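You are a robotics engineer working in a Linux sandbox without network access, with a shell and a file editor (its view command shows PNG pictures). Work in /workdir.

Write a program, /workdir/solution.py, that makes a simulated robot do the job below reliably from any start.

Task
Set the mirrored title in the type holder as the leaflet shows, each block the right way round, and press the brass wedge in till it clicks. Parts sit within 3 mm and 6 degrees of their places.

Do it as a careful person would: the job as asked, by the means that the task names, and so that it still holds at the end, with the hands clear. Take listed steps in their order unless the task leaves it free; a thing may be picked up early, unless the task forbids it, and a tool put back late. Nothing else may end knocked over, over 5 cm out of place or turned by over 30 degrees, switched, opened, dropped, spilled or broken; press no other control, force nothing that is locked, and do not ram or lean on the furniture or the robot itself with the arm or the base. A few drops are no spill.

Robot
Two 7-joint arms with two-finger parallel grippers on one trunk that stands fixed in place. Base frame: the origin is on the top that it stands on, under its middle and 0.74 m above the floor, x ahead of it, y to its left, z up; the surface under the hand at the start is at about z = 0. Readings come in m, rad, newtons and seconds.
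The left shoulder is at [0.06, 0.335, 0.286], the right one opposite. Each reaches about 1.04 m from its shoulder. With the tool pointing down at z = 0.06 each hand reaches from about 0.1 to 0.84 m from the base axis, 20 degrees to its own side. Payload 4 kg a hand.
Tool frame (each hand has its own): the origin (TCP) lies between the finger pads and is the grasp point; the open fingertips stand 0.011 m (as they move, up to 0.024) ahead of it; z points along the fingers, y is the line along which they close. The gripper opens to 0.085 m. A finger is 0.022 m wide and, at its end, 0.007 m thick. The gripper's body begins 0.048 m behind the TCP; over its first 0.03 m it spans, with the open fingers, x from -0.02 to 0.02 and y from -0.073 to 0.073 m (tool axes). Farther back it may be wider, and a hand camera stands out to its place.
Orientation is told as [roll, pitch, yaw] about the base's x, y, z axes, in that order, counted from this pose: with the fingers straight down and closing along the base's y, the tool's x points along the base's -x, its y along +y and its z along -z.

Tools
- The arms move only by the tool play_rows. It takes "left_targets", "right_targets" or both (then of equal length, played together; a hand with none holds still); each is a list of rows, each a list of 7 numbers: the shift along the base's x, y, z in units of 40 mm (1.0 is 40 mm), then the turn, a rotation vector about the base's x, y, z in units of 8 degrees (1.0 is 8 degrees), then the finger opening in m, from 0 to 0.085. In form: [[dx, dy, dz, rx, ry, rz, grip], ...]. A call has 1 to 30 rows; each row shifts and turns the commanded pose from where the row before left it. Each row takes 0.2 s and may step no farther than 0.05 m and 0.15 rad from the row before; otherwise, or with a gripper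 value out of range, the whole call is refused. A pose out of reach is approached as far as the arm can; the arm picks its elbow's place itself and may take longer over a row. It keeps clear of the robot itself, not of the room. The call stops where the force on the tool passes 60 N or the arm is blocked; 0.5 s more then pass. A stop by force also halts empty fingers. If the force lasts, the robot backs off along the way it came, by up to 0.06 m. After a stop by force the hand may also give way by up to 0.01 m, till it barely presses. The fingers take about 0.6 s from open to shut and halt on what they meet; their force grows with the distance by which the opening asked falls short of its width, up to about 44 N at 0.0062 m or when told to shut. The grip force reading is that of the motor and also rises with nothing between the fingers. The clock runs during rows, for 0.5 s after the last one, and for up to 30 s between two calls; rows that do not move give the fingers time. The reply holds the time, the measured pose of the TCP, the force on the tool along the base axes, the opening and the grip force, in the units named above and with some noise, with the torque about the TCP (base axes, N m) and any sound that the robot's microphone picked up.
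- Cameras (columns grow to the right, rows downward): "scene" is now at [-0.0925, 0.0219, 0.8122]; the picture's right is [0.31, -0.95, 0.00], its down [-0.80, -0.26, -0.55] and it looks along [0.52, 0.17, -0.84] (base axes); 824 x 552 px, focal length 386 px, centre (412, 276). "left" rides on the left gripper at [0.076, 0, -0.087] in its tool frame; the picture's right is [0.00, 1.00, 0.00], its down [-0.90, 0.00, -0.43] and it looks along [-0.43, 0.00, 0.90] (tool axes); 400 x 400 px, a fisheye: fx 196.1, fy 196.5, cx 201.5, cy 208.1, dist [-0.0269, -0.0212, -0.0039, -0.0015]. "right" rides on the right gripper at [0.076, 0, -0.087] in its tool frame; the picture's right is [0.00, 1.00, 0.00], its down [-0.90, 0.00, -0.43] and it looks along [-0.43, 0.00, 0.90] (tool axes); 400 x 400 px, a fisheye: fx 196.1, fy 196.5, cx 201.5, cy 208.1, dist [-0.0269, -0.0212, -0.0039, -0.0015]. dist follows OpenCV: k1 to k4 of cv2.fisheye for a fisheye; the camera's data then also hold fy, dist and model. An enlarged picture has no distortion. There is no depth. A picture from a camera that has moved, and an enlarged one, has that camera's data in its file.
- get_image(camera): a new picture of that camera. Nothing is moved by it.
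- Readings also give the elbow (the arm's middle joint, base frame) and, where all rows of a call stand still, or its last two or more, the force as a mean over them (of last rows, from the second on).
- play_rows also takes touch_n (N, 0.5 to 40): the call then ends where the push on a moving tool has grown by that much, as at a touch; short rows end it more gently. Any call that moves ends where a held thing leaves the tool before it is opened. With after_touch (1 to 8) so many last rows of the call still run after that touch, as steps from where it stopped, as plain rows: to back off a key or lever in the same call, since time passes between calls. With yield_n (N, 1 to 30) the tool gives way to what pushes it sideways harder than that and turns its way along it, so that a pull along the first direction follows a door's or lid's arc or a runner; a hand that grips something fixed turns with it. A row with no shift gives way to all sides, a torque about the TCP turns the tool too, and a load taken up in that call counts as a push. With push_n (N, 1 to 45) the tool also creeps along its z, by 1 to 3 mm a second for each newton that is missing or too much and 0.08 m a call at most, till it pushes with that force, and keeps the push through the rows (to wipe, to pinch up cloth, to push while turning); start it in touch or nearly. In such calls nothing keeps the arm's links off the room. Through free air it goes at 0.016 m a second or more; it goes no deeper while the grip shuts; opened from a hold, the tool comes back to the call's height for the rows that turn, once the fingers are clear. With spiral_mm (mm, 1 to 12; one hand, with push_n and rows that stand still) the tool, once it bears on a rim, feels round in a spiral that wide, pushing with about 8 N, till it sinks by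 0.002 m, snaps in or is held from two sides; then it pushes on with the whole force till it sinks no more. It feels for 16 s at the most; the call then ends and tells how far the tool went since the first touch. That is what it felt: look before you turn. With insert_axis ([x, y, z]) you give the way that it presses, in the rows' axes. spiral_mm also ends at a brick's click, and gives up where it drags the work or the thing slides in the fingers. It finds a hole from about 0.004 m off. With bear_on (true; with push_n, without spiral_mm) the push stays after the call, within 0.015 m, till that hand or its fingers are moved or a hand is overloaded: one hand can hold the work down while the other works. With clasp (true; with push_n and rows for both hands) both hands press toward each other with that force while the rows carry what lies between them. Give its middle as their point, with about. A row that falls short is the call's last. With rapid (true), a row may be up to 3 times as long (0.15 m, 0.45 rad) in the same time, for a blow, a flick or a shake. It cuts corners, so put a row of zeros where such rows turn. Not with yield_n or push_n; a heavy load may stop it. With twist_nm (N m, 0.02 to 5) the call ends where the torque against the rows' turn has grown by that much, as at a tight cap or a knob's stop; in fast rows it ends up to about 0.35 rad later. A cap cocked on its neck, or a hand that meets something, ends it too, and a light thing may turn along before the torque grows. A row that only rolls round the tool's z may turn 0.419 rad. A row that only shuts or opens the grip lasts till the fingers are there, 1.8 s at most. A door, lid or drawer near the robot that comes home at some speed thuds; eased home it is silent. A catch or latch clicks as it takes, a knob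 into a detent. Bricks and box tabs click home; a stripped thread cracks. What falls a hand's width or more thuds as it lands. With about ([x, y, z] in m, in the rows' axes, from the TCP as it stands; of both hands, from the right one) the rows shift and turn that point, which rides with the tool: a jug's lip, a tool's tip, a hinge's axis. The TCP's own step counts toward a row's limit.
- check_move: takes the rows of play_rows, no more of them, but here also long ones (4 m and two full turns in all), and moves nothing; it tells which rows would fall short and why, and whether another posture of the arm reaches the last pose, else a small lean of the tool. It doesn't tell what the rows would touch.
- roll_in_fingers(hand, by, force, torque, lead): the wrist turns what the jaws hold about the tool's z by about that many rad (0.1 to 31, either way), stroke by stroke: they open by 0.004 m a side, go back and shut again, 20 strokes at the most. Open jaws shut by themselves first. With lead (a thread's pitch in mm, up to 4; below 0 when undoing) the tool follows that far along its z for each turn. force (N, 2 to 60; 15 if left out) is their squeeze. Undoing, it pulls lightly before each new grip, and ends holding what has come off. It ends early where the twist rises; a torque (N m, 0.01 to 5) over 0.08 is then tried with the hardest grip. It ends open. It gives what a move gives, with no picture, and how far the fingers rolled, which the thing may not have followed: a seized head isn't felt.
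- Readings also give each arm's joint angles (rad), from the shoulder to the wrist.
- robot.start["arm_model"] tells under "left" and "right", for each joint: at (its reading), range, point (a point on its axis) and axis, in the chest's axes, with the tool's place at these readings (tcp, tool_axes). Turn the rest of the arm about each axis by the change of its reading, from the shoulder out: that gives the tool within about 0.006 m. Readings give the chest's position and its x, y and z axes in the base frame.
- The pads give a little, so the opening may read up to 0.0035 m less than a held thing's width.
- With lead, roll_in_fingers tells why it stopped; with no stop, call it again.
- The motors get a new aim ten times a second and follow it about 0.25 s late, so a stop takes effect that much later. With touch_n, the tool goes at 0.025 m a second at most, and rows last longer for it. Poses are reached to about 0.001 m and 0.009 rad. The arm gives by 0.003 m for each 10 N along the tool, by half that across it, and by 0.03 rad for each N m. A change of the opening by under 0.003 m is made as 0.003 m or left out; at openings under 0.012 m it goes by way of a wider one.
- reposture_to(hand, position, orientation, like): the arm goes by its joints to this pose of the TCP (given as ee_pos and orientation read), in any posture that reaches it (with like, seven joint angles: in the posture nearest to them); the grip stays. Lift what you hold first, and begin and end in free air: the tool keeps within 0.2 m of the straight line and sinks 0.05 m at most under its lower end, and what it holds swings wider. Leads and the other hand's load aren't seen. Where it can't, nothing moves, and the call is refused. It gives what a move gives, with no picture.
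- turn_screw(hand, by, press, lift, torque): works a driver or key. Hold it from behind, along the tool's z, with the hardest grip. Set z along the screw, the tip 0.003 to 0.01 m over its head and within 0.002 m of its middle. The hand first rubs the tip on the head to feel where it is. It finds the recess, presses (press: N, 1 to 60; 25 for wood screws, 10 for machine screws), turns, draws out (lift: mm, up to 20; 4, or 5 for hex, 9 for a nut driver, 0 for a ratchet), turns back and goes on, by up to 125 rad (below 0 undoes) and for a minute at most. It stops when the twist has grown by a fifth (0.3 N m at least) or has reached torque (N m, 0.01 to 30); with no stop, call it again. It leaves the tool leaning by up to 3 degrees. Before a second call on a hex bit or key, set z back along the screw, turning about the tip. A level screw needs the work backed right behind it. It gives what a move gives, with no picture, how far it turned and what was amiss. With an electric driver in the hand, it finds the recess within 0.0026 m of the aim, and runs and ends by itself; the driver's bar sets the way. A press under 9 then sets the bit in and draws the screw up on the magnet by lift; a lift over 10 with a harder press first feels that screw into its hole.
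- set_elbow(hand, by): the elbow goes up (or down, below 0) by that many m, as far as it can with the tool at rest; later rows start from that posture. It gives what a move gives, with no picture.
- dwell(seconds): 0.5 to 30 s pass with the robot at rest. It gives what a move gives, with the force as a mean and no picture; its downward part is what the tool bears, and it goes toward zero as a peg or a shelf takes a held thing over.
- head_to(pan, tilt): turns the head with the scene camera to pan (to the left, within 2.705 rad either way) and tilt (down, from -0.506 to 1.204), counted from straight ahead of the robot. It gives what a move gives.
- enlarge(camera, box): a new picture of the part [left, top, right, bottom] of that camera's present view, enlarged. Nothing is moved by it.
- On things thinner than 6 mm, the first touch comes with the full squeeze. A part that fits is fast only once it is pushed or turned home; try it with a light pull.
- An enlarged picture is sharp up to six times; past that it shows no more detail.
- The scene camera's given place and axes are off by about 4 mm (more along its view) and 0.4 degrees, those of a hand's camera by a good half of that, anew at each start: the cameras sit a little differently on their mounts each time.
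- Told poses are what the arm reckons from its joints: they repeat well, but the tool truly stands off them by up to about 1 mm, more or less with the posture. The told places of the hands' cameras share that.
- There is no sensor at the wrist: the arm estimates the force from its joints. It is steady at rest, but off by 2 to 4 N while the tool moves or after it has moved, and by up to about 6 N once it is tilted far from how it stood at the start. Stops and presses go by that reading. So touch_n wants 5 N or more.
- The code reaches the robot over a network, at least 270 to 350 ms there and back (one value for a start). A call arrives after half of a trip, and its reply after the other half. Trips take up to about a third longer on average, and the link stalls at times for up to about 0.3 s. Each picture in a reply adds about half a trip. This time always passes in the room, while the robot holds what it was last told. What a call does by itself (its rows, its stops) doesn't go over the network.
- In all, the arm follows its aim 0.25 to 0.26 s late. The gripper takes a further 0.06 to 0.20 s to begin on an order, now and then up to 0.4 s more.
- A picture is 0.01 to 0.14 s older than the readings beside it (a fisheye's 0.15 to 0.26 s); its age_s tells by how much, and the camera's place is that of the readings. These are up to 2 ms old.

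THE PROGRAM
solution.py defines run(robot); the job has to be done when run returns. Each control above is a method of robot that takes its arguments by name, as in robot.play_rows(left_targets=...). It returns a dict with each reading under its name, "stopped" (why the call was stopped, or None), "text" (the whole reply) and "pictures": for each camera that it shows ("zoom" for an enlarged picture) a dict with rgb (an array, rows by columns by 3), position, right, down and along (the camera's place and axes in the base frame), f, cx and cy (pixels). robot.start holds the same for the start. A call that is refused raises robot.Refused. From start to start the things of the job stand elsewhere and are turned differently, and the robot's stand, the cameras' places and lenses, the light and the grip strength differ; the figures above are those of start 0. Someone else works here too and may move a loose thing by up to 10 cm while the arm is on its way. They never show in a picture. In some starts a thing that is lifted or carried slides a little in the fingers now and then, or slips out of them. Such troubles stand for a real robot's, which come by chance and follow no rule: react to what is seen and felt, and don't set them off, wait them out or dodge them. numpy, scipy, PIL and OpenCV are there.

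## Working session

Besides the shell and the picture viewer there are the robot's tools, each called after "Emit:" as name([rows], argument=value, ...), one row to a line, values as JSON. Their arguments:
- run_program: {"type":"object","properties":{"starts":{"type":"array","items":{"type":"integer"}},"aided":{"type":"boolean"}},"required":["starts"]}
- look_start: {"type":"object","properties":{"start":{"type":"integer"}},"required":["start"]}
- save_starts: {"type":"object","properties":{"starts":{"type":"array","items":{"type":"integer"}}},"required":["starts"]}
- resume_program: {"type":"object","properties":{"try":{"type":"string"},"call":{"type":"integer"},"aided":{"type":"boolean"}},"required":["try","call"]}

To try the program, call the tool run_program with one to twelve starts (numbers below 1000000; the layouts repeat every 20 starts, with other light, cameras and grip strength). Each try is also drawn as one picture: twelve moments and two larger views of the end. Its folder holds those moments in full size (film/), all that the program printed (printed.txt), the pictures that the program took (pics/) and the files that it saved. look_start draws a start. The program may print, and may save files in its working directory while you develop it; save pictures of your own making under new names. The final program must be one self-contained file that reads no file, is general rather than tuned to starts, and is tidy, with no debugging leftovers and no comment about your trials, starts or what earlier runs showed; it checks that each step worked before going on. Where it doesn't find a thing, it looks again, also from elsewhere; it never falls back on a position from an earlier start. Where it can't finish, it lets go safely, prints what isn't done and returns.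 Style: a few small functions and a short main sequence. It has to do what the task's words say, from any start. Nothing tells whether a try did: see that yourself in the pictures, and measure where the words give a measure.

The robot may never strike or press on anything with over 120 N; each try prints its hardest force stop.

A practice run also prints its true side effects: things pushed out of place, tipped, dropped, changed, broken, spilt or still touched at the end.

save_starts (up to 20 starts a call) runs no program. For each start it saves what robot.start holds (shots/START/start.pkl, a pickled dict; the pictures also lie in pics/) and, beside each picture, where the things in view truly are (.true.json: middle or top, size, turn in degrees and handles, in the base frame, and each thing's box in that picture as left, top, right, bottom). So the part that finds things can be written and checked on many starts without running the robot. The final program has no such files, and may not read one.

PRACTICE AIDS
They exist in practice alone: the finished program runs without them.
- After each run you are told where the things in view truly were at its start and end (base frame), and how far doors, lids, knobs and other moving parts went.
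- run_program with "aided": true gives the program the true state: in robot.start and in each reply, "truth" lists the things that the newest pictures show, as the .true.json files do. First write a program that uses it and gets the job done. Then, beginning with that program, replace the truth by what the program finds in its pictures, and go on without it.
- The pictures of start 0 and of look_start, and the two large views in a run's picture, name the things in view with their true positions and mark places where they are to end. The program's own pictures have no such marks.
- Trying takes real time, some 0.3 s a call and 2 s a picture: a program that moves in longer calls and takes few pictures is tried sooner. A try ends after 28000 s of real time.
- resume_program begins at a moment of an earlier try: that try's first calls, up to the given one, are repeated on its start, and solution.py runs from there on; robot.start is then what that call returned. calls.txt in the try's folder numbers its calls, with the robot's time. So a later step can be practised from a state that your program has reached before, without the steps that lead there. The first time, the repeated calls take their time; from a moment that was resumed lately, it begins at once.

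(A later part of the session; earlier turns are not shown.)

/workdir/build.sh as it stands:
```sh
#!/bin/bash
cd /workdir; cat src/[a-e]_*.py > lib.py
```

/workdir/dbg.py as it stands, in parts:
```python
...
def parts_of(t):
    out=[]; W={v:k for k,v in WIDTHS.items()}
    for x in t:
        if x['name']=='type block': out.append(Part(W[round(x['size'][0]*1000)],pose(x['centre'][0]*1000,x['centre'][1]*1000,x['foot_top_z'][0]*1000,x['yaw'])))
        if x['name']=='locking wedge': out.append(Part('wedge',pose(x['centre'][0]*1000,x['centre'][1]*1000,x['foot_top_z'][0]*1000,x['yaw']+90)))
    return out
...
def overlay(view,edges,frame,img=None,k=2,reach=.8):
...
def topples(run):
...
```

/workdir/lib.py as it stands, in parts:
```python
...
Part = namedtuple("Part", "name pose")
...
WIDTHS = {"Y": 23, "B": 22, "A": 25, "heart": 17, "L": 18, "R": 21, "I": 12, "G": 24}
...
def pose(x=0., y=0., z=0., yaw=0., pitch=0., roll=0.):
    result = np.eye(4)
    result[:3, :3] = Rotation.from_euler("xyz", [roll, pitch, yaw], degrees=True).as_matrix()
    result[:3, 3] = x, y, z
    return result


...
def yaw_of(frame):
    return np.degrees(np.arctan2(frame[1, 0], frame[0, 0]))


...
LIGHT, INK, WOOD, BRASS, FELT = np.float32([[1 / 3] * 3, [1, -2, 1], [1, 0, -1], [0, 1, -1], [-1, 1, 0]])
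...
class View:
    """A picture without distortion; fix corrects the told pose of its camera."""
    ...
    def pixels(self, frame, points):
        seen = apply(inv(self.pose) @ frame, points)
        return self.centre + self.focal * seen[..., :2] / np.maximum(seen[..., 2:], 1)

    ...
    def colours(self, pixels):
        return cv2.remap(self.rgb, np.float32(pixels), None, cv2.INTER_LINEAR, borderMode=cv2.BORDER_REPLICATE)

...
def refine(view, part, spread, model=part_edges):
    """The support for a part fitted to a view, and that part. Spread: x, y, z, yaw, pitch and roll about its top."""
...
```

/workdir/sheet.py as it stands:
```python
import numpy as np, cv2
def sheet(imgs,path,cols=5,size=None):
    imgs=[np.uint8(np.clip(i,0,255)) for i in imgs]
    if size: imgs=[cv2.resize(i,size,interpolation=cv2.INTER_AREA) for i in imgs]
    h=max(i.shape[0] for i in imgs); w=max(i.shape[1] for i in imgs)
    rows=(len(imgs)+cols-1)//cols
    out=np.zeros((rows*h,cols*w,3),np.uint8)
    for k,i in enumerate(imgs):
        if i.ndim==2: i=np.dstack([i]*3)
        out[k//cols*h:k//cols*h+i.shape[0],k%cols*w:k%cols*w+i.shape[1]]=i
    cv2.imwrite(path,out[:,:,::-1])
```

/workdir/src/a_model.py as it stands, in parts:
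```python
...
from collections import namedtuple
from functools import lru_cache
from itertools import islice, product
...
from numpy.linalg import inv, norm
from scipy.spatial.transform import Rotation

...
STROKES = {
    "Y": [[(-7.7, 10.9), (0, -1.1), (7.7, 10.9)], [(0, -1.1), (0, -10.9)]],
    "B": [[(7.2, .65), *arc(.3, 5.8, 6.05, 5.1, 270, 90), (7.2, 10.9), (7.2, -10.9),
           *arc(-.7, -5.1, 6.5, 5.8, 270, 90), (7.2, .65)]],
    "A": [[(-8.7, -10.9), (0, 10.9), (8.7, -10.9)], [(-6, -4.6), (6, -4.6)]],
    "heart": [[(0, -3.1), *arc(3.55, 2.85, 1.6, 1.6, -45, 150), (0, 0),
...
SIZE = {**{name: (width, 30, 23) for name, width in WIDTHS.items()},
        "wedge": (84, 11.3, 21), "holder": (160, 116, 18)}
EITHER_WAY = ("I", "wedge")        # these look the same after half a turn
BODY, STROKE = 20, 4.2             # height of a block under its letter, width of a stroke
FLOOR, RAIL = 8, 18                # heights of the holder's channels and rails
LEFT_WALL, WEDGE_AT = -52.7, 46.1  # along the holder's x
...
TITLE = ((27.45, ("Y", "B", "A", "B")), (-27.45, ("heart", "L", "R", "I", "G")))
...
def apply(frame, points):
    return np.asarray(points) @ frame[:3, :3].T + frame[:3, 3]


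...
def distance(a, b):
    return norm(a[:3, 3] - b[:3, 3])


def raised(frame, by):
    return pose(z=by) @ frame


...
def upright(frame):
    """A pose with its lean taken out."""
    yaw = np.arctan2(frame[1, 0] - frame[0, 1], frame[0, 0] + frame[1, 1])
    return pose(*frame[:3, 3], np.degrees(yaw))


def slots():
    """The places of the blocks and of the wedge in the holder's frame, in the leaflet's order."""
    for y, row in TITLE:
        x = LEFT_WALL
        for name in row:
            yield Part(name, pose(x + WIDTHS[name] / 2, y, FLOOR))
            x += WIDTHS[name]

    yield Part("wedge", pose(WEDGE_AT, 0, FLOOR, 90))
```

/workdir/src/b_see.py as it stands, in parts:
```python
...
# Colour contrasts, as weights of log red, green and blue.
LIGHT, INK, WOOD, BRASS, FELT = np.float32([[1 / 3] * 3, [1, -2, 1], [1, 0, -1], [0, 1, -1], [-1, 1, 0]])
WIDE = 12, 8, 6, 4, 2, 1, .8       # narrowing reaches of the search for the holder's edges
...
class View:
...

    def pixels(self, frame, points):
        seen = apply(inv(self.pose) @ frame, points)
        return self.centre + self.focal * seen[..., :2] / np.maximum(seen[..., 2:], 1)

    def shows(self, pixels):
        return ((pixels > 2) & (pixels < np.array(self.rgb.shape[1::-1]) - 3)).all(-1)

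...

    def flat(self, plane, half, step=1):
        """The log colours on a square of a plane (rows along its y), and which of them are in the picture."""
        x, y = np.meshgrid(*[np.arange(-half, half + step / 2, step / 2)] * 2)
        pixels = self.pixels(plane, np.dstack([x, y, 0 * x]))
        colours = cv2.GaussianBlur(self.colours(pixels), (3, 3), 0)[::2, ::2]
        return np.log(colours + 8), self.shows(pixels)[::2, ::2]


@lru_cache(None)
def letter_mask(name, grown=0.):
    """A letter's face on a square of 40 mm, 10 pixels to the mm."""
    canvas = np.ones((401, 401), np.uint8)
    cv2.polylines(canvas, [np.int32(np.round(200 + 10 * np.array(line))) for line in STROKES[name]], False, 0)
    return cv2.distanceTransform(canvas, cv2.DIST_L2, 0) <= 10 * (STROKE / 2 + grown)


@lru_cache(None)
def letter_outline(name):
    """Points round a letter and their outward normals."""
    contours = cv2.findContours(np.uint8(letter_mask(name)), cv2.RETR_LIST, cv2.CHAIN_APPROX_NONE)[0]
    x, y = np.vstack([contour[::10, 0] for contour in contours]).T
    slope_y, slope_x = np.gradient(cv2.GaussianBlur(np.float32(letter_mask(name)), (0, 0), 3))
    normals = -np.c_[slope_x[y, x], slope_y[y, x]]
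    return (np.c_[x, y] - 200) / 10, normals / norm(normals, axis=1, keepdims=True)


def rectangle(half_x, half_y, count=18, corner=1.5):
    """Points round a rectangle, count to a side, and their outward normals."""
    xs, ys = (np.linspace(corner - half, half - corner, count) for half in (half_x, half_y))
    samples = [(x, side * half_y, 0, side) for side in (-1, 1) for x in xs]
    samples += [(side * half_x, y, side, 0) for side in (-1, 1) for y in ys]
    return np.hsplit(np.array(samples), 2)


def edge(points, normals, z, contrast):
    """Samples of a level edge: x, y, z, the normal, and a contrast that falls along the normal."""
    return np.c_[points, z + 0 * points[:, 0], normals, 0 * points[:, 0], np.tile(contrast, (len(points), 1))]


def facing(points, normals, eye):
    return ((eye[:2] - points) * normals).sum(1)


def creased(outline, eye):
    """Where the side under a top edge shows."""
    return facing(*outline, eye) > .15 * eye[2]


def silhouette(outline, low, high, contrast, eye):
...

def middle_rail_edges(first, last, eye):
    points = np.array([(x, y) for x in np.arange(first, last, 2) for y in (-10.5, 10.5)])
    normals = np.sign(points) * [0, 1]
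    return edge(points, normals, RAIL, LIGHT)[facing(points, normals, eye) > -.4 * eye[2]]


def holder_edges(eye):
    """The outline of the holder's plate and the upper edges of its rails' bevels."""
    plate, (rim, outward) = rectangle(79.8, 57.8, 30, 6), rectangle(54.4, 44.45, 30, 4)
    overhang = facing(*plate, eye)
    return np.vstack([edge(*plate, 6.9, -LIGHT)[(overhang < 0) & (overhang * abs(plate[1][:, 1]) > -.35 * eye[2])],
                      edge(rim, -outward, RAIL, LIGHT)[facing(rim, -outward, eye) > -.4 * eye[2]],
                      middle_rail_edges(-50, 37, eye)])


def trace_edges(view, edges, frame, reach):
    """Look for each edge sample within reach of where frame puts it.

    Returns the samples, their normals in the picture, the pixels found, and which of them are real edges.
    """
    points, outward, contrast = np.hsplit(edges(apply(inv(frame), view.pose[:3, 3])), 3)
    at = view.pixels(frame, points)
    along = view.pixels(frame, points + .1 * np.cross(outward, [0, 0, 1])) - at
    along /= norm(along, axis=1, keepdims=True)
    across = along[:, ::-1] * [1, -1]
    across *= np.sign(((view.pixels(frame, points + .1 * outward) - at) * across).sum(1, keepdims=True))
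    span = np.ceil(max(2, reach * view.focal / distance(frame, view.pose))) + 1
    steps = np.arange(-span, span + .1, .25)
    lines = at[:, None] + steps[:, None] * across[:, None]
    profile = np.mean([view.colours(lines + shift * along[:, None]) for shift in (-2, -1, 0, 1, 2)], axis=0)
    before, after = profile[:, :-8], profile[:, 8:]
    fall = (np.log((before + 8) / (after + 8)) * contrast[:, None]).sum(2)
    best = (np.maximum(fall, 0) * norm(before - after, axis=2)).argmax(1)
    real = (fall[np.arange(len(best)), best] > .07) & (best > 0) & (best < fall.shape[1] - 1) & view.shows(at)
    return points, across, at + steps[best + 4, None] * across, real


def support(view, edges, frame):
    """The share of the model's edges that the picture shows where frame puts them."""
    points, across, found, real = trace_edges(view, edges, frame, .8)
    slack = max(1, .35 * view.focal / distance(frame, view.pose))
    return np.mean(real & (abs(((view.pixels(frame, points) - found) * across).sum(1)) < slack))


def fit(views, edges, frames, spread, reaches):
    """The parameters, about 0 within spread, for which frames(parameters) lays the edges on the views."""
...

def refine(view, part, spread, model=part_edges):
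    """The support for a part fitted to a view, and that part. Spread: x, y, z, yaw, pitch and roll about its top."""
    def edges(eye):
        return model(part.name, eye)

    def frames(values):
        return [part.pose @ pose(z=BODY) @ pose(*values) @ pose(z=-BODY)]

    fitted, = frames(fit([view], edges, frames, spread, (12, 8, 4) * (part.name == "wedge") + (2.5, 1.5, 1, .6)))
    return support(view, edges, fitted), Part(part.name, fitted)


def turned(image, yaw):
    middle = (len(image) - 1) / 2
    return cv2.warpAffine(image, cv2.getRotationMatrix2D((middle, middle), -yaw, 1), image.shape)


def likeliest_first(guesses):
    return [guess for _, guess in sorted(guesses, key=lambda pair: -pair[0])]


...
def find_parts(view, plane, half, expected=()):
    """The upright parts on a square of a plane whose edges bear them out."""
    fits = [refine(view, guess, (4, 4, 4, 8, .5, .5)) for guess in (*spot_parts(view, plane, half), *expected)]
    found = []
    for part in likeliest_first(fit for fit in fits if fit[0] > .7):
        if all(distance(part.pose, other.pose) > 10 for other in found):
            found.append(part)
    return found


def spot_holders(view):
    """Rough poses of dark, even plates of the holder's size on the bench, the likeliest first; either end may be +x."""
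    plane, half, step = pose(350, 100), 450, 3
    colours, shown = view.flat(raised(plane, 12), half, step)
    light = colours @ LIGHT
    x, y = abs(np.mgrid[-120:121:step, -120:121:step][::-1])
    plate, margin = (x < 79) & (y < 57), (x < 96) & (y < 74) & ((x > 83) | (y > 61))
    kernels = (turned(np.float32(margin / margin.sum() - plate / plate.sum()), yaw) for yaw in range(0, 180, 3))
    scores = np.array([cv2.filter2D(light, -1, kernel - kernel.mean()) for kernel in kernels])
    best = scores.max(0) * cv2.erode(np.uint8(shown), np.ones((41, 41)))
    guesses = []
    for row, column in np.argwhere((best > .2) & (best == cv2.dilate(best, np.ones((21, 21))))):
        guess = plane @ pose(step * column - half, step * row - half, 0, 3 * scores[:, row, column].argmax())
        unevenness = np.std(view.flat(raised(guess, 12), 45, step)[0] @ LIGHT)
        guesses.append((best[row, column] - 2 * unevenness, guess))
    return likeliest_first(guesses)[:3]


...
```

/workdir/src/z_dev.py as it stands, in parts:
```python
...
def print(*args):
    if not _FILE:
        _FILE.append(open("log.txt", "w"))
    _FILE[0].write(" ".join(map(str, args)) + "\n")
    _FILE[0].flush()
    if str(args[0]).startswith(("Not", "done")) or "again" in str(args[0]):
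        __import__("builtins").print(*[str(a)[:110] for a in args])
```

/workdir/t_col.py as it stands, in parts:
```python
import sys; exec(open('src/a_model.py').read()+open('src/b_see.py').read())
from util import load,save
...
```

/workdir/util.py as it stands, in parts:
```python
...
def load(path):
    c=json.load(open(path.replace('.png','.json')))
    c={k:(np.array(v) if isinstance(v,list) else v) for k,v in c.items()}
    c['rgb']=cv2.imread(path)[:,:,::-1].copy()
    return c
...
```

View /workdir/v/a.png

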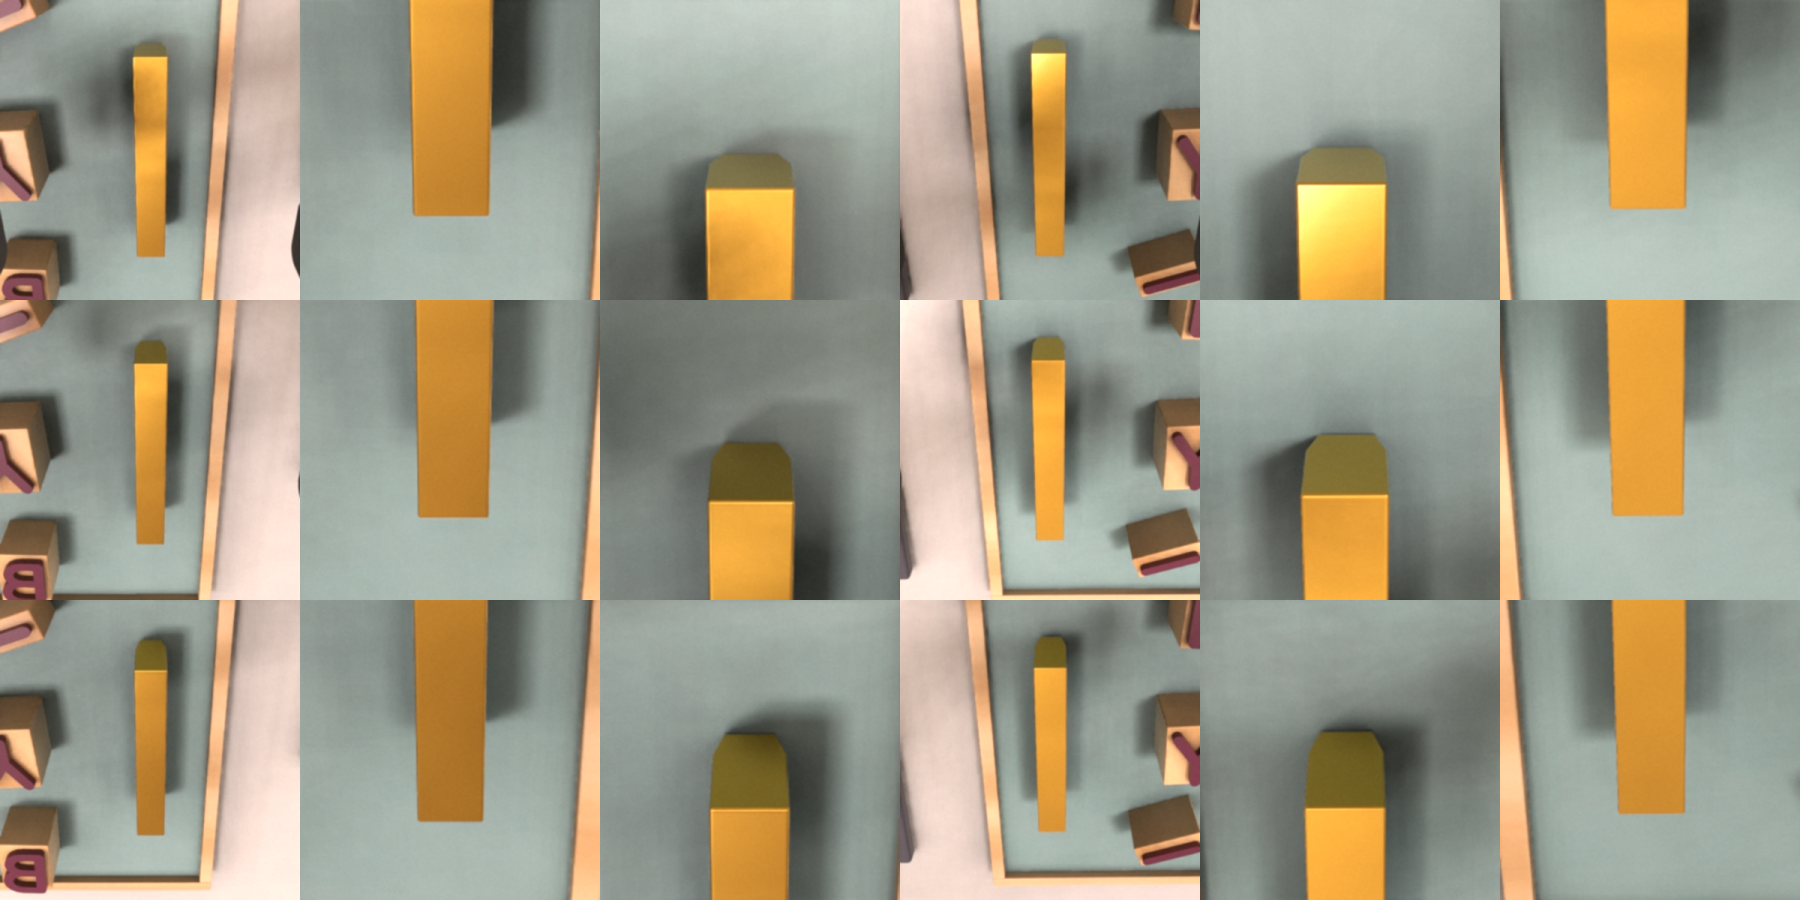

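```bash
cd /workdir && python - <<'EOF'
from dbg import *
out,wp=pickle.load(open('runs/015_start14/wedge.pkl','rb'))
vs=[]
for d in out:
    v=View.__new__(View); v.__dict__.update(d); vs.append(v)
# section of the end face from the last oblique views
part=Part('wedge',wp)
for i in (12,15):
    s,p=refine(vs[i],Part('wedge',pose(*wp[:2,3],6,yaw_of(wp))),(4,4,.1,8,.5,.5)); 
    end=42 if i==12 else -42
    v=vs[i+2] if i==12 else vs[i+1]
    y,z=np.meshgrid(np.arange(-9,9,.1),np.arange(-3,24,.1))
    c=np.log(v.colours(v.pixels(p.pose,np.dstack([end+0*y,y,z])))+8)@BRASS
    m=c>.45
    print(s,[(round(z[r,0],1),round(m[r].sum()*.1,1)) for r in range(10,260,12)])
ims=[]
for r in ('014_start4','014_start7','014_start14','014_start19'):
    T=topples(r)
    for t in T[1:]:
        w=WIDTHS[t['name']]
        c=[x for x in (t['truth'] or []) if x['name']=='type block' and round(x['size'][0]*1000)==w]
        if not c: print(r,t['name'],'none'); continue
        x=min(c,key=lambda x:norm(np.array(x['centre'])*1000-t['place'][:3,3]))
        ce=np.array(x['centre'])*1000
        print(r,t['name'],x['tilt'],np.round(ce-t['place'][:3,3]),x['foot_top_z'])
        if x['tilt']>10 and len(ims)<36:
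            for v in t['views']:
                px=v.pixels(np.eye(4),ce); ims.append(cv2.resize(cv2.getRectSubPix(v.rgb,(130,130),tuple(map(float,px))),(260,260),interpolation=cv2.INTER_CUBIC))
sheet(ims,'v/a.png',6)
EOF
```

```text
1.0 [(np.float64(-2.0), np.float64(0.0)), (np.float64(-0.8), np.float64(0.0)), (np.float64(0.4), np.float64(0.0)), (np.float64(1.6), np.float64(8.7)), (np.float64(2.8), np.float64(9.3)), (np.float64(4.0), np.float64(9.9)), (np.float64(5.2), np.float64(10.6)), (np.float64(6.4), np.float64(11.2)), (np.float64(7.6), np.float64(11.4)), (np.float64(8.8), np.float64(11.4)), (np.float64(10.0), np.float64(11.4)), (np.float64(11.2), np.float64(11.4)), (np.float64(12.4), np.float64(11.4)), (np.float64(13.6), np.float64(11.4)), (np.float64(14.8), np.float64(11.4)), (np.float64(16.0), np.float64(11.4)), (np.float64(17.2), np.float64(11.4)), (np.float64(18.4), np.float64(11.4)), (np.float64(19.6), np.float64(11.4)), (np.float64(20.8), np.float64(11.4)), (np.float64(22.0), np.float64(11.5))]
1.0 [(np.float64(-2.0), np.float64(0.0)), (np.float64(-0.8), np.float64(0.0)), (np.float64(0.4), np.float64(7.7)), (np.float64(1.6), np.float64(8.9)), (np.float64(2.8), np.float64(9.5)), (np.float64(4.0), np.float64(10.2)), (np.float64(5.2), np.float64(10.8)), (np.float64(6.4), np.float64(11.3)), (np.float64(7.6), np.float64(11.4)), (np.float64(8.8), np.float64(11.3)), (np.float64(10.0), np.float64(11.4)), (np.float64(11.2), np.float64(11.3)), (np.float64(12.4), np.float64(11.3)), (np.float64(13.6), np.float64(11.3)), (np.float64(14.8), np.float64(11.4)), (np.float64(16.0), np.float64(11.4)), (np.float64(17.2), np.float64(11.4)), (np.float64(18.4), np.float64(11.4)), (np.float64(19.6), np.float64(11.4)), (np.float64(20.8), np.float64(11.5)), (np.float64(22.0), np.float64(11.5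))]
014_start4 I 0 [-14.   3. -13.] [0.0, 0.023]
014_start4 B 90 [  6.   9. -10.] [0.0, 0.03]
014_start4 heart 99 [-19.  29.  -2.] [0.008, 0.038]
014_start4 Y 180 [ 21. -28.  -7.] [0.006, 0.029]
014_start4 A 90 [19. -7. -7.] [0.0, 0.035]
014_start4 R 0 [-9.  7. -7.] [0.006, 0.029]
014_start7 I 102 [-22.  -8.  -6.] [0.007, 0.031]
014_start7 B 90 [29.  3. -8.] [0.006, 0.028]
014_start7 Y 0 [165.  48.  -7.] [0.006, 0.029]
014_start7 A 90 [69. 79. -6.] [0.006, 0.031]
014_start7 R 90 [-8. 79. -8.] [0.006, 0.027]
014_start14 I 82 [-26.   6.  -5.] [0.008, 0.032]
014_start14 heart 0 [-27. -29.  -7.] [0.006, 0.029]
014_start14 G 180 [ 29. -78. -13.] [0.0, 0.023]
014_start14 Y 90 [ 32.   5. -13.] [0.0, 0.023]
014_start14 A 90 [ 73. 112. -10.] [0.0, 0.03]
014_start14 R 90 [-7. 37. -8.] [0.006, 0.027]
014_start14 L 90 [  7. 138. -10.] [0.006, 0.024]
014_start19 I 103 [  7. -32. -13.] [-0.001, 0.024]
014_start19 B 90 [ 17. -20.  -8.] [0.006, 0.028]
014_start19 heart 93 [-32.  -1.  -8.] [0.006, 0.029]
014_start19 G 180 [-31.  18.  -5.] [0.008, 0.031]
014_start19 Y 90 [-7.  2.  5.] [0.018, 0.041]
014_start19 A 90 [ 83. 199.  -4.] [0.006, 0.036]
```

View /workdir/v/a.png

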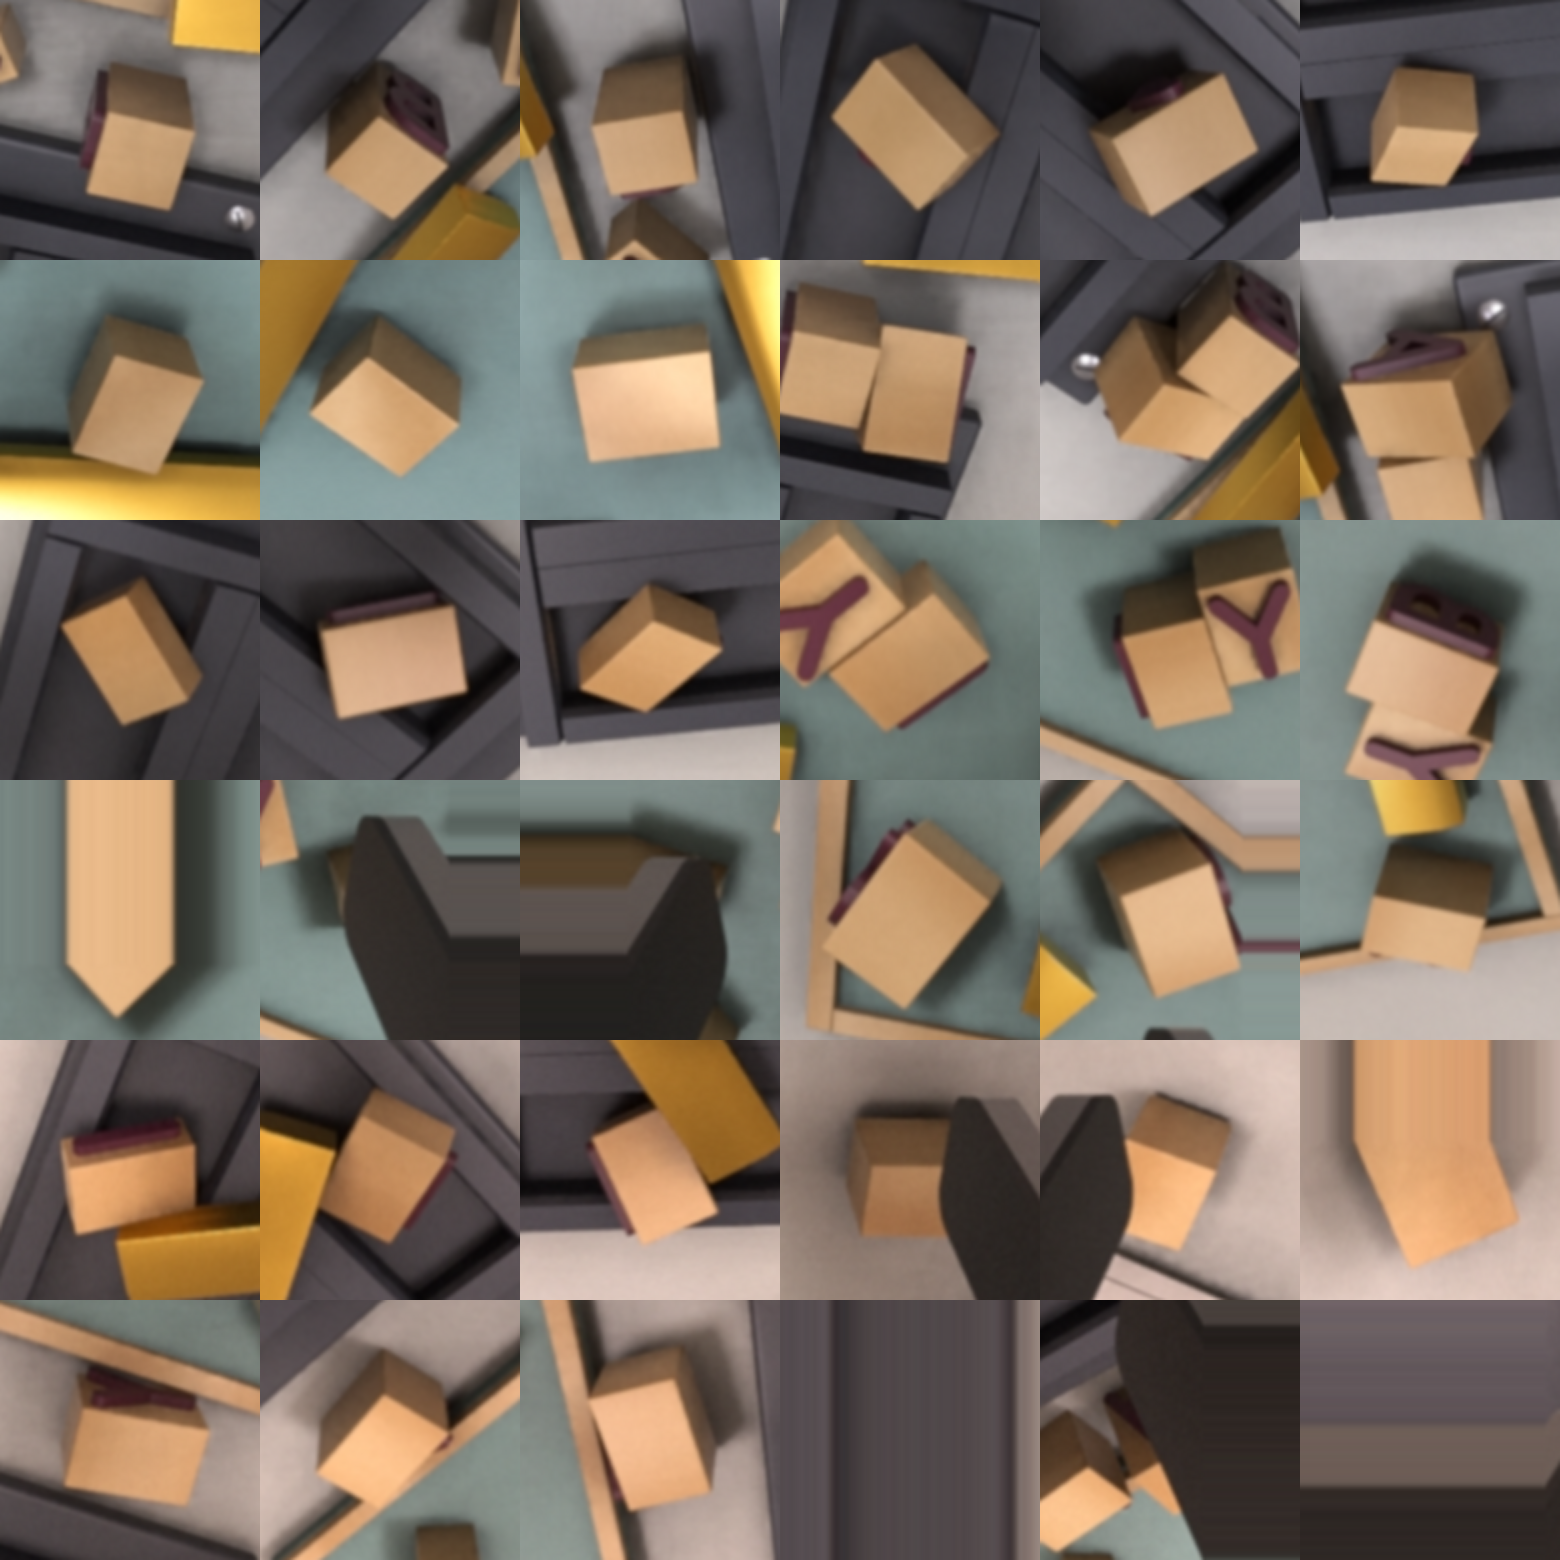

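```bash
cd /workdir && cp -r src src_v1 && python - <<'EOF'
p='src/a_model.py'; s=open(p).read()
s=s.replace("from scipy.spatial.transform import Rotation","from scipy import ndimage\nfrom scipy.spatial.transform import Rotation")
s=s.replace('"wedge": (84, 11.3, 21), "holder": (160, 116, 18)}','"wedge": (84, 11.4, 21)}')
a=s.index("def slots():")
s=s[:a]+'''def unit(vectors):
    return vectors / norm(vectors, axis=-1, keepdims=True)


# The ways in which a part can rest, upright first.
FACES = pose(), pose(roll=90), pose(roll=-90), pose(pitch=90), pose(pitch=-90), pose(roll=180)


def middle(part):
    return part.pose @ pose(z=SIZE[part.name][2] / 2)


def around(name, centre):
    """A part with its middle at a pose."""
    return Part(name, centre @ pose(z=-SIZE[name][2] / 2))


def resting(name, spot, face):
    return around(name, raised(spot, abs(face[2, :3]) @ SIZE[name] / 2) @ face)


def corners(part):
    return apply(middle(part), np.array([*product((-.5, .5), repeat=3)]) * SIZE[part.name])


def apart(a, b):
    return distance(middle(a), middle(b))


def gaps(centre, size, points):
    """How far points lie from a box."""
    return norm(np.maximum(abs(apply(inv(centre), points)) - np.array(size) / 2, 0), axis=-1)


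def slots():
    """The places of the blocks and of the wedge in the holder's frame, in the leaflet's order."""
    for y, row in TITLE:
        x = LEFT_WALL
        for name in row:
            yield Part(name, pose(x + WIDTHS[name] / 2, y, FLOOR))
            x += WIDTHS[name]
    yield Part("wedge", pose(WEDGE_AT, 0, FLOOR, 90))

'''
open(p,'w').write(s)

p='src/b_see.py'; s=open(p).read()
s=s.replace('''LIGHT, INK, WOOD, BRASS, FELT = np.float32([[1 / 3] * 3, [1, -2, 1], [1, 0, -1], [0, 1, -1], [-1, 1, 0]])''','''LIGHT, INK, WOOD, BRASS = np.float32([[1 / 3] * 3, [1, -2, 1], [1, 0, -1], [0, 1, -1]])''')
s=s.replace('''    def flat(self''','''    def contrast(self, frame, points, weights):
        """A colour contrast at rows of points; 0 outside the picture."""
        pixels = self.pixels(frame, points)
        return self.shows(pixels) * (np.log(self.colours(pixels) + 8) @ weights)

    def flat(self''')
s=s.replace("    return (np.c_[x, y] - 200) / 10, normals / norm(normals, axis=1, keepdims=True)","    return (np.c_[x, y] - 200) / 10, unit(normals)")
a=s.index("def rectangle("); b=s.index("def middle_rail_edges")
s=s[:a]+'''@lru_cache(None)
def hull(name):
    """Points on the edges of a part's body, the edges' directions, and the normals of the two faces at each."""
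    width, length, height = SIZE[name]
    side = [(4, 0), (length / 2, 6.4), (length / 2, height)] if name == "wedge" else [(length / 2, 0), (length / 2, BODY)]
    ring = np.array([(0, y, z) for y, z in side] + [(0, -y, z) for y, z in side[::-1]])
    runs, x = np.roll(ring, -1, axis=0) - ring, np.array([1, 0, 0])
    normals = unit(np.cross(runs, x))
    lines = [(ring[i] - width / 2 * x, width * x, normals[i - 1], normals[i]) for i in range(len(ring))]
    lines += [(ring[i] + width / 2 * end, runs[i], end, normals[i]) for i in range(len(ring)) for end in (-x, x)]
    return np.stack([(start + share * run, unit(run), *faces) for start, run, *faces in lines
                     for share in np.linspace(.1, .9, int(4 + norm(run) / 2.5))], axis=1)


def rectangle(half_x, half_y, corner):
    """Points round a rectangle and their outward normals."""
    xs, ys = (np.linspace(corner - half, half - corner, 30) for half in (half_x, half_y))
    samples = [(x, side * half_y, 0, side) for side in (-1, 1) for x in xs]
    samples += [(side * half_x, y, side, 0) for side in (-1, 1) for y in ys]
    return np.hsplit(np.array(samples), 2)


# The edges of a model are those that show from eye, a point in the model's frame. Each sample of one
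# holds a point, the edge's direction, a direction across it, and a contrast that falls that way.

def level_edges(points, normals, z, contrast):
    outward = np.c_[normals, 0 * normals[:, 0]]
    return np.stack([np.c_[points, z + outward[:, 2]], np.cross(outward, [0, 0, 1]), outward, 0 * outward + contrast], 1)


def facing(points, normals, eye):
    return ((eye[:2] - points) * normals).sum(1)


def body_edges(name, eye):
    """A body's outline, and the creases round the face that is most in view."""
    points, along, *faces = hull(name)
    shown = np.array([(unit(eye - points) * normals).sum(1) for normals in faces])
    creased = (shown.min(0) > .15) & (shown.max(0) > shown.max() - .2) & ((faces[0] * faces[1]).sum(1) < .5)
    contrast = np.where(creased[:, None], LIGHT, BRASS + LIGHT / 2 if name == "wedge" else WOOD)
    outward = np.where((shown[0] < shown[1])[:, None], *faces)
    return np.stack([points, along, outward, contrast], 1)[creased | (shown.prod(0) < 0)]


def face_edges(name, eye):
    """The edges of a block's letter, or of the wedge's top."""
    height = SIZE[name][2]
    if name == "wedge":
        samples = body_edges(name, eye)
        return samples[samples[:, 0, 2] == height]
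    outline = letter_outline(name)
    return level_edges(*outline, np.where(facing(*outline, eye) > 0, BODY, height), INK)


def part_edges(name, eye):
    if name == "wedge" or unit(eye)[2] < .6:
        return body_edges(name, eye)
    return np.vstack([body_edges(name, eye), face_edges(name, eye)])


def held_edges(name, eye):
    """A part's edges without the ends of a block, which the pads cover."""
    samples = part_edges(name, eye)
    return samples[abs(samples[:, 0, 1]) < 14.5]


'''+s[b:]
s=s.replace("return edge(points, normals, RAIL","return level_edges(points, normals, RAIL").replace("[edge(*plate","[level_edges(*plate").replace("  edge(rim,","  level_edges(rim,")
s=s.replace("rectangle(79.8, 57.8, 30, 6), rectangle(54.4, 44.45, 30, 4)","rectangle(79.8, 57.8, 6), rectangle(54.4, 44.45, 4)")
s=s.replace('''    points, outward, contrast = np.hsplit(edges(apply(inv(frame), view.pose[:3, 3])), 3)
    at = view.pixels(frame, points)
    along = view.pixels(frame, points + .1 * np.cross(outward, [0, 0, 1])) - at
    along /= norm(along, axis=1, keepdims=True)
''','''    points, direction, outward, contrast = edges(view.eye(frame)).transpose(1, 0, 2)
    at = view.pixels(frame, points)
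    along = unit(view.pixels(frame, points + .1 * direction) - at)
''')
s=s.replace('''    def pixels(self''','''    def eye(self, frame):
        return (inv(frame) @ self.pose)[:3, 3]

    def pixels(self''')
a=s.index("def refine("); b=s.index("def turned(")
s=s[:a]+'''def refine(views, part, spread, model=part_edges):
    """The support for a part fitted to views, and that part. Spread: x, y, z, yaw, pitch and roll about its middle."""
    edges, pivot = partial(model, part.name), upright(middle(part))

    def frames(values):
        return [pivot @ pose(*values) @ inv(pivot) @ part.pose] * len(views)

    wide = part.name == "wedge" and model is part_edges or len(views) > 1
    fitted = frames(fit(views, edges, frames, spread, (12, 8, 4) * wide + (2.5, 1.5, 1, .6)))[0]
    return np.mean([support(view, edges, fitted) for view in views]), Part(part.name, fitted)


'''+s[b:]
s=s.replace("refine(view, guess, (4, 4, 4, 8, .5, .5))","refine([view], guess, (4, 4, 4, 8, .5, .5))")
s=s.replace("if all(distance(part.pose, other.pose) > 10 for other in found):","if all(apart(part, other) > 10 for other in found):")
a=s.index("def spot_holders(")
s=s[:a]+'''def spot_lumps(views, name, place, known):
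    """The middles of the lumps round a place that have a part's colour in all views and are not known parts."""
    points = np.mgrid[-78:79:2, -78:79:2, 2:70:2].transpose(1, 2, 3, 0) + [*place[:2, 3], 0]
    weights, level = (BRASS, .7) if name == "wedge" else (WOOD, .5)
    solid = np.all([view.contrast(np.eye(4), points.reshape(len(points), -1, 3), weights) > level for view in views], 0)
    solid = solid.reshape(points.shape[:3])
    for part in known:
        solid &= gaps(middle(part), SIZE[part.name], points) > 3
    labels, count = ndimage.label(ndimage.binary_opening(solid, np.ones((4, 4, 5))))
    lumps = [points[labels == label] for label in range(1, count + 1)]
    return likeliest_first((len(lump), pose(*lump.mean(0))) for lump in lumps if len(lump) > 300)[:3]


def inked(views, part):
    """From -1 to 1, how well the views bear out ink where a block's letter should show."""
    points = np.array([(*point, BODY + 2) for line in STROKES.get(part.name, ()) for point in line])
    shares = [np.mean(view.contrast(part.pose, [points * [.9, .9, 1]], INK) > .2)
              for view in views if len(points) and view.eye(part.pose)[2] > BODY]
    return 2 * np.mean(shares) - 1 if shares else 0


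def find_stray(views, name, place, known):
    """A part of this name that rests in any way near a place, or None."""
    for lump in spot_lumps(views, name, place, known):
        guesses = [around(name, lump @ pose(yaw=yaw) @ face) for yaw in range(0, 360, 24) for face in FACES]
        fits = [refine(views, guess, (5, 5, 8, 15, 12, 12)) for guess in guesses]
        parts = likeliest_first((score + .2 * inked(views, part), part) for score, part in fits if score > .55)
        if parts:
            return parts[0]
    return None


'''+s[a:]
open(p,'w').write(s)
s=open('src/a_model.py').read().replace("from functools import lru_cache","from functools import lru_cache, partial")
open('src/a_model.py','w').write(s)
EOF
./build.sh; nproc; cat > t10.py <<'EOF'
from dbg import *
import time, multiprocessing as mp
cv2.setNumThreads(1)
def job(a):
    r,i=a; t=topples(r)[i]; name=t['name']
    things=[x for x in t['truth'] if x['name'] in('type block','locking wedge')]
    c=[x for x in things if (x['name']=='locking wedge' if name=='wedge' else x['name']=='type block' and round(x['size'][0]*1000)==WIDTHS[name])]
    if not c: return None
    x=min(c,key=lambda x:norm(np.array(x['centre'])*1000-t['place'][:3,3])); ce=np.array(x['centre'])*1000
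    if norm(ce[:2]-t['place'][:2,3])>60: return None
    known=[p for p,y in zip(parts_of(things),things) if y is not x and y['tilt']<5]
    known+=[around('B' if y['name']=='type block' else 'wedge',pose(*np.array(y['centre'])*1000,y['yaw']+90)) for y in things if y is not x and y['tilt']>=5]
    t0=time.time()
    L=spot_lumps(t['views'],name,t['place'],known)
    p=find_stray(t['views'],name,t['place'],known)
    s=f"{r} {name} tilt {x['tilt']} lumps {[np.round(l[:3,3]-ce).tolist() for l in L]} "
    ims=[]
    if p:
        s+=f"found {np.round(middle(p)[:3,3]-ce,1)} tilt {np.degrees(np.arccos(p.pose[2,2])):.0f} sup {np.mean([support(v,partial(part_edges,name),p.pose) for v in t['views']]):.2f} ink {inked(t['views'],p):.2f} t {time.time()-t0:.1f}"
        for v in t['views']:
            im=overlay(v,partial(part_edges,name),p.pose,k=2)
            q=v.pixels(p.pose,np.array([0,0,23.]))*2; cv2.circle(im,tuple(np.int32(q)),4,(255,255,0),-1)
            ims.append(cv2.resize(cv2.getRectSubPix(im,(400,400) if name=='wedge' else (220,220),tuple(map(float,2*v.pixels(np.eye(4),ce)))),(200,200),interpolation=cv2.INTER_AREA))
    return s,ims
if __name__=='__main__':
    jobs=[(r,i) for r in ('014_start4','014_start7','014_start14','014_start19') for i in range(len(topples(r)))]
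    R=[r for r in mp.Pool().map(job,jobs,1) if r]
    for s,_ in R: print(s)
    sheet([i for _,im in R for i in im],'v/a.png',9)
EOF
OMP_NUM_THREADS=1 python t10.py
```

```text
2
014_start4 I tilt 0 lumps [] 
014_start4 B tilt 90 lumps [] 
014_start4 heart tilt 99 lumps [] 
014_start4 Y tilt 180 lumps [] 
014_start4 A tilt 90 lumps [[-4.0, -2.0, 5.0]] found [ 0.9 -0.3  0.2] tilt 90 sup 0.69 ink 1.00 t 9.6
014_start4 R tilt 0 lumps [] 
014_start7 wedge tilt 90 lumps [[-4.0, 3.0, 1.0]] found [1.  0.  0.4] tilt 97 sup 0.85 ink 0.00 t 9.7
014_start7 I tilt 102 lumps [] 
014_start7 B tilt 90 lumps [] 
014_start14 wedge tilt 90 lumps [[-0.0, 0.0, 1.0]] found [ 0.2  0.5 -0.3] tilt 97 sup 0.80 ink 0.00 t 11.6
014_start14 I tilt 82 lumps [[0.0, -5.0, -2.0]] found [ 0.2 -0.   0.6] tilt 87 sup 0.64 ink 1.00 t 7.1
014_start14 heart tilt 0 lumps [] 
014_start14 Y tilt 90 lumps [[-2.0, -2.0, 3.0], [-73.0, -74.0, -5.0]] found [ 0.2 -0.9 -0.2] tilt 91 sup 0.68 ink 1.00 t 7.2
014_start14 R tilt 90 lumps [[-1.0, -3.0, 2.0]] found [-0.3 -0.6 -0.3] tilt 91 sup 0.73 ink 1.00 t 10.2
014_start19 wedge tilt 90 lumps [[2.0, 1.0, 1.0]] found [0.7 0.2 0.5] tilt 91 sup 0.79 ink 0.00 t 8.2
014_start19 I tilt 103 lumps [[-1.0, 1.0, 1.0]] found [0.2 0.8 0.1] tilt 101 sup 0.78 ink 1.00 t 9.0
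014_start19 B tilt 90 lumps [[-11.0, 53.0, -2.0], [30.0, 29.0, -2.0], [5.0, 2.0, 7.0]] found [ 0.6 -0.1  0.1] tilt 89 sup 0.67 ink 1.00 t 27.4
014_start19 heart tilt 93 lumps [[60.0, 67.0, -3.0], [-0.0, -2.0, 1.0], [75.0, 32.0, 34.0]] found [-0.3  0.6  0.6] tilt 93 sup 0.81 ink 0.75 t 13.5
014_start19 G tilt 180 lumps [[0.0, 0.0, 1.0]] found [0.2 0.2 0.2] tilt 180 sup 0.81 ink 0.00 t 8.4
014_start19 Y tilt 90 lumps [[3.0, 0.0, 2.0]] found [ 0.8  0.8 -0.2] tilt 91 sup 0.68 ink 1.00 t 7.6
```

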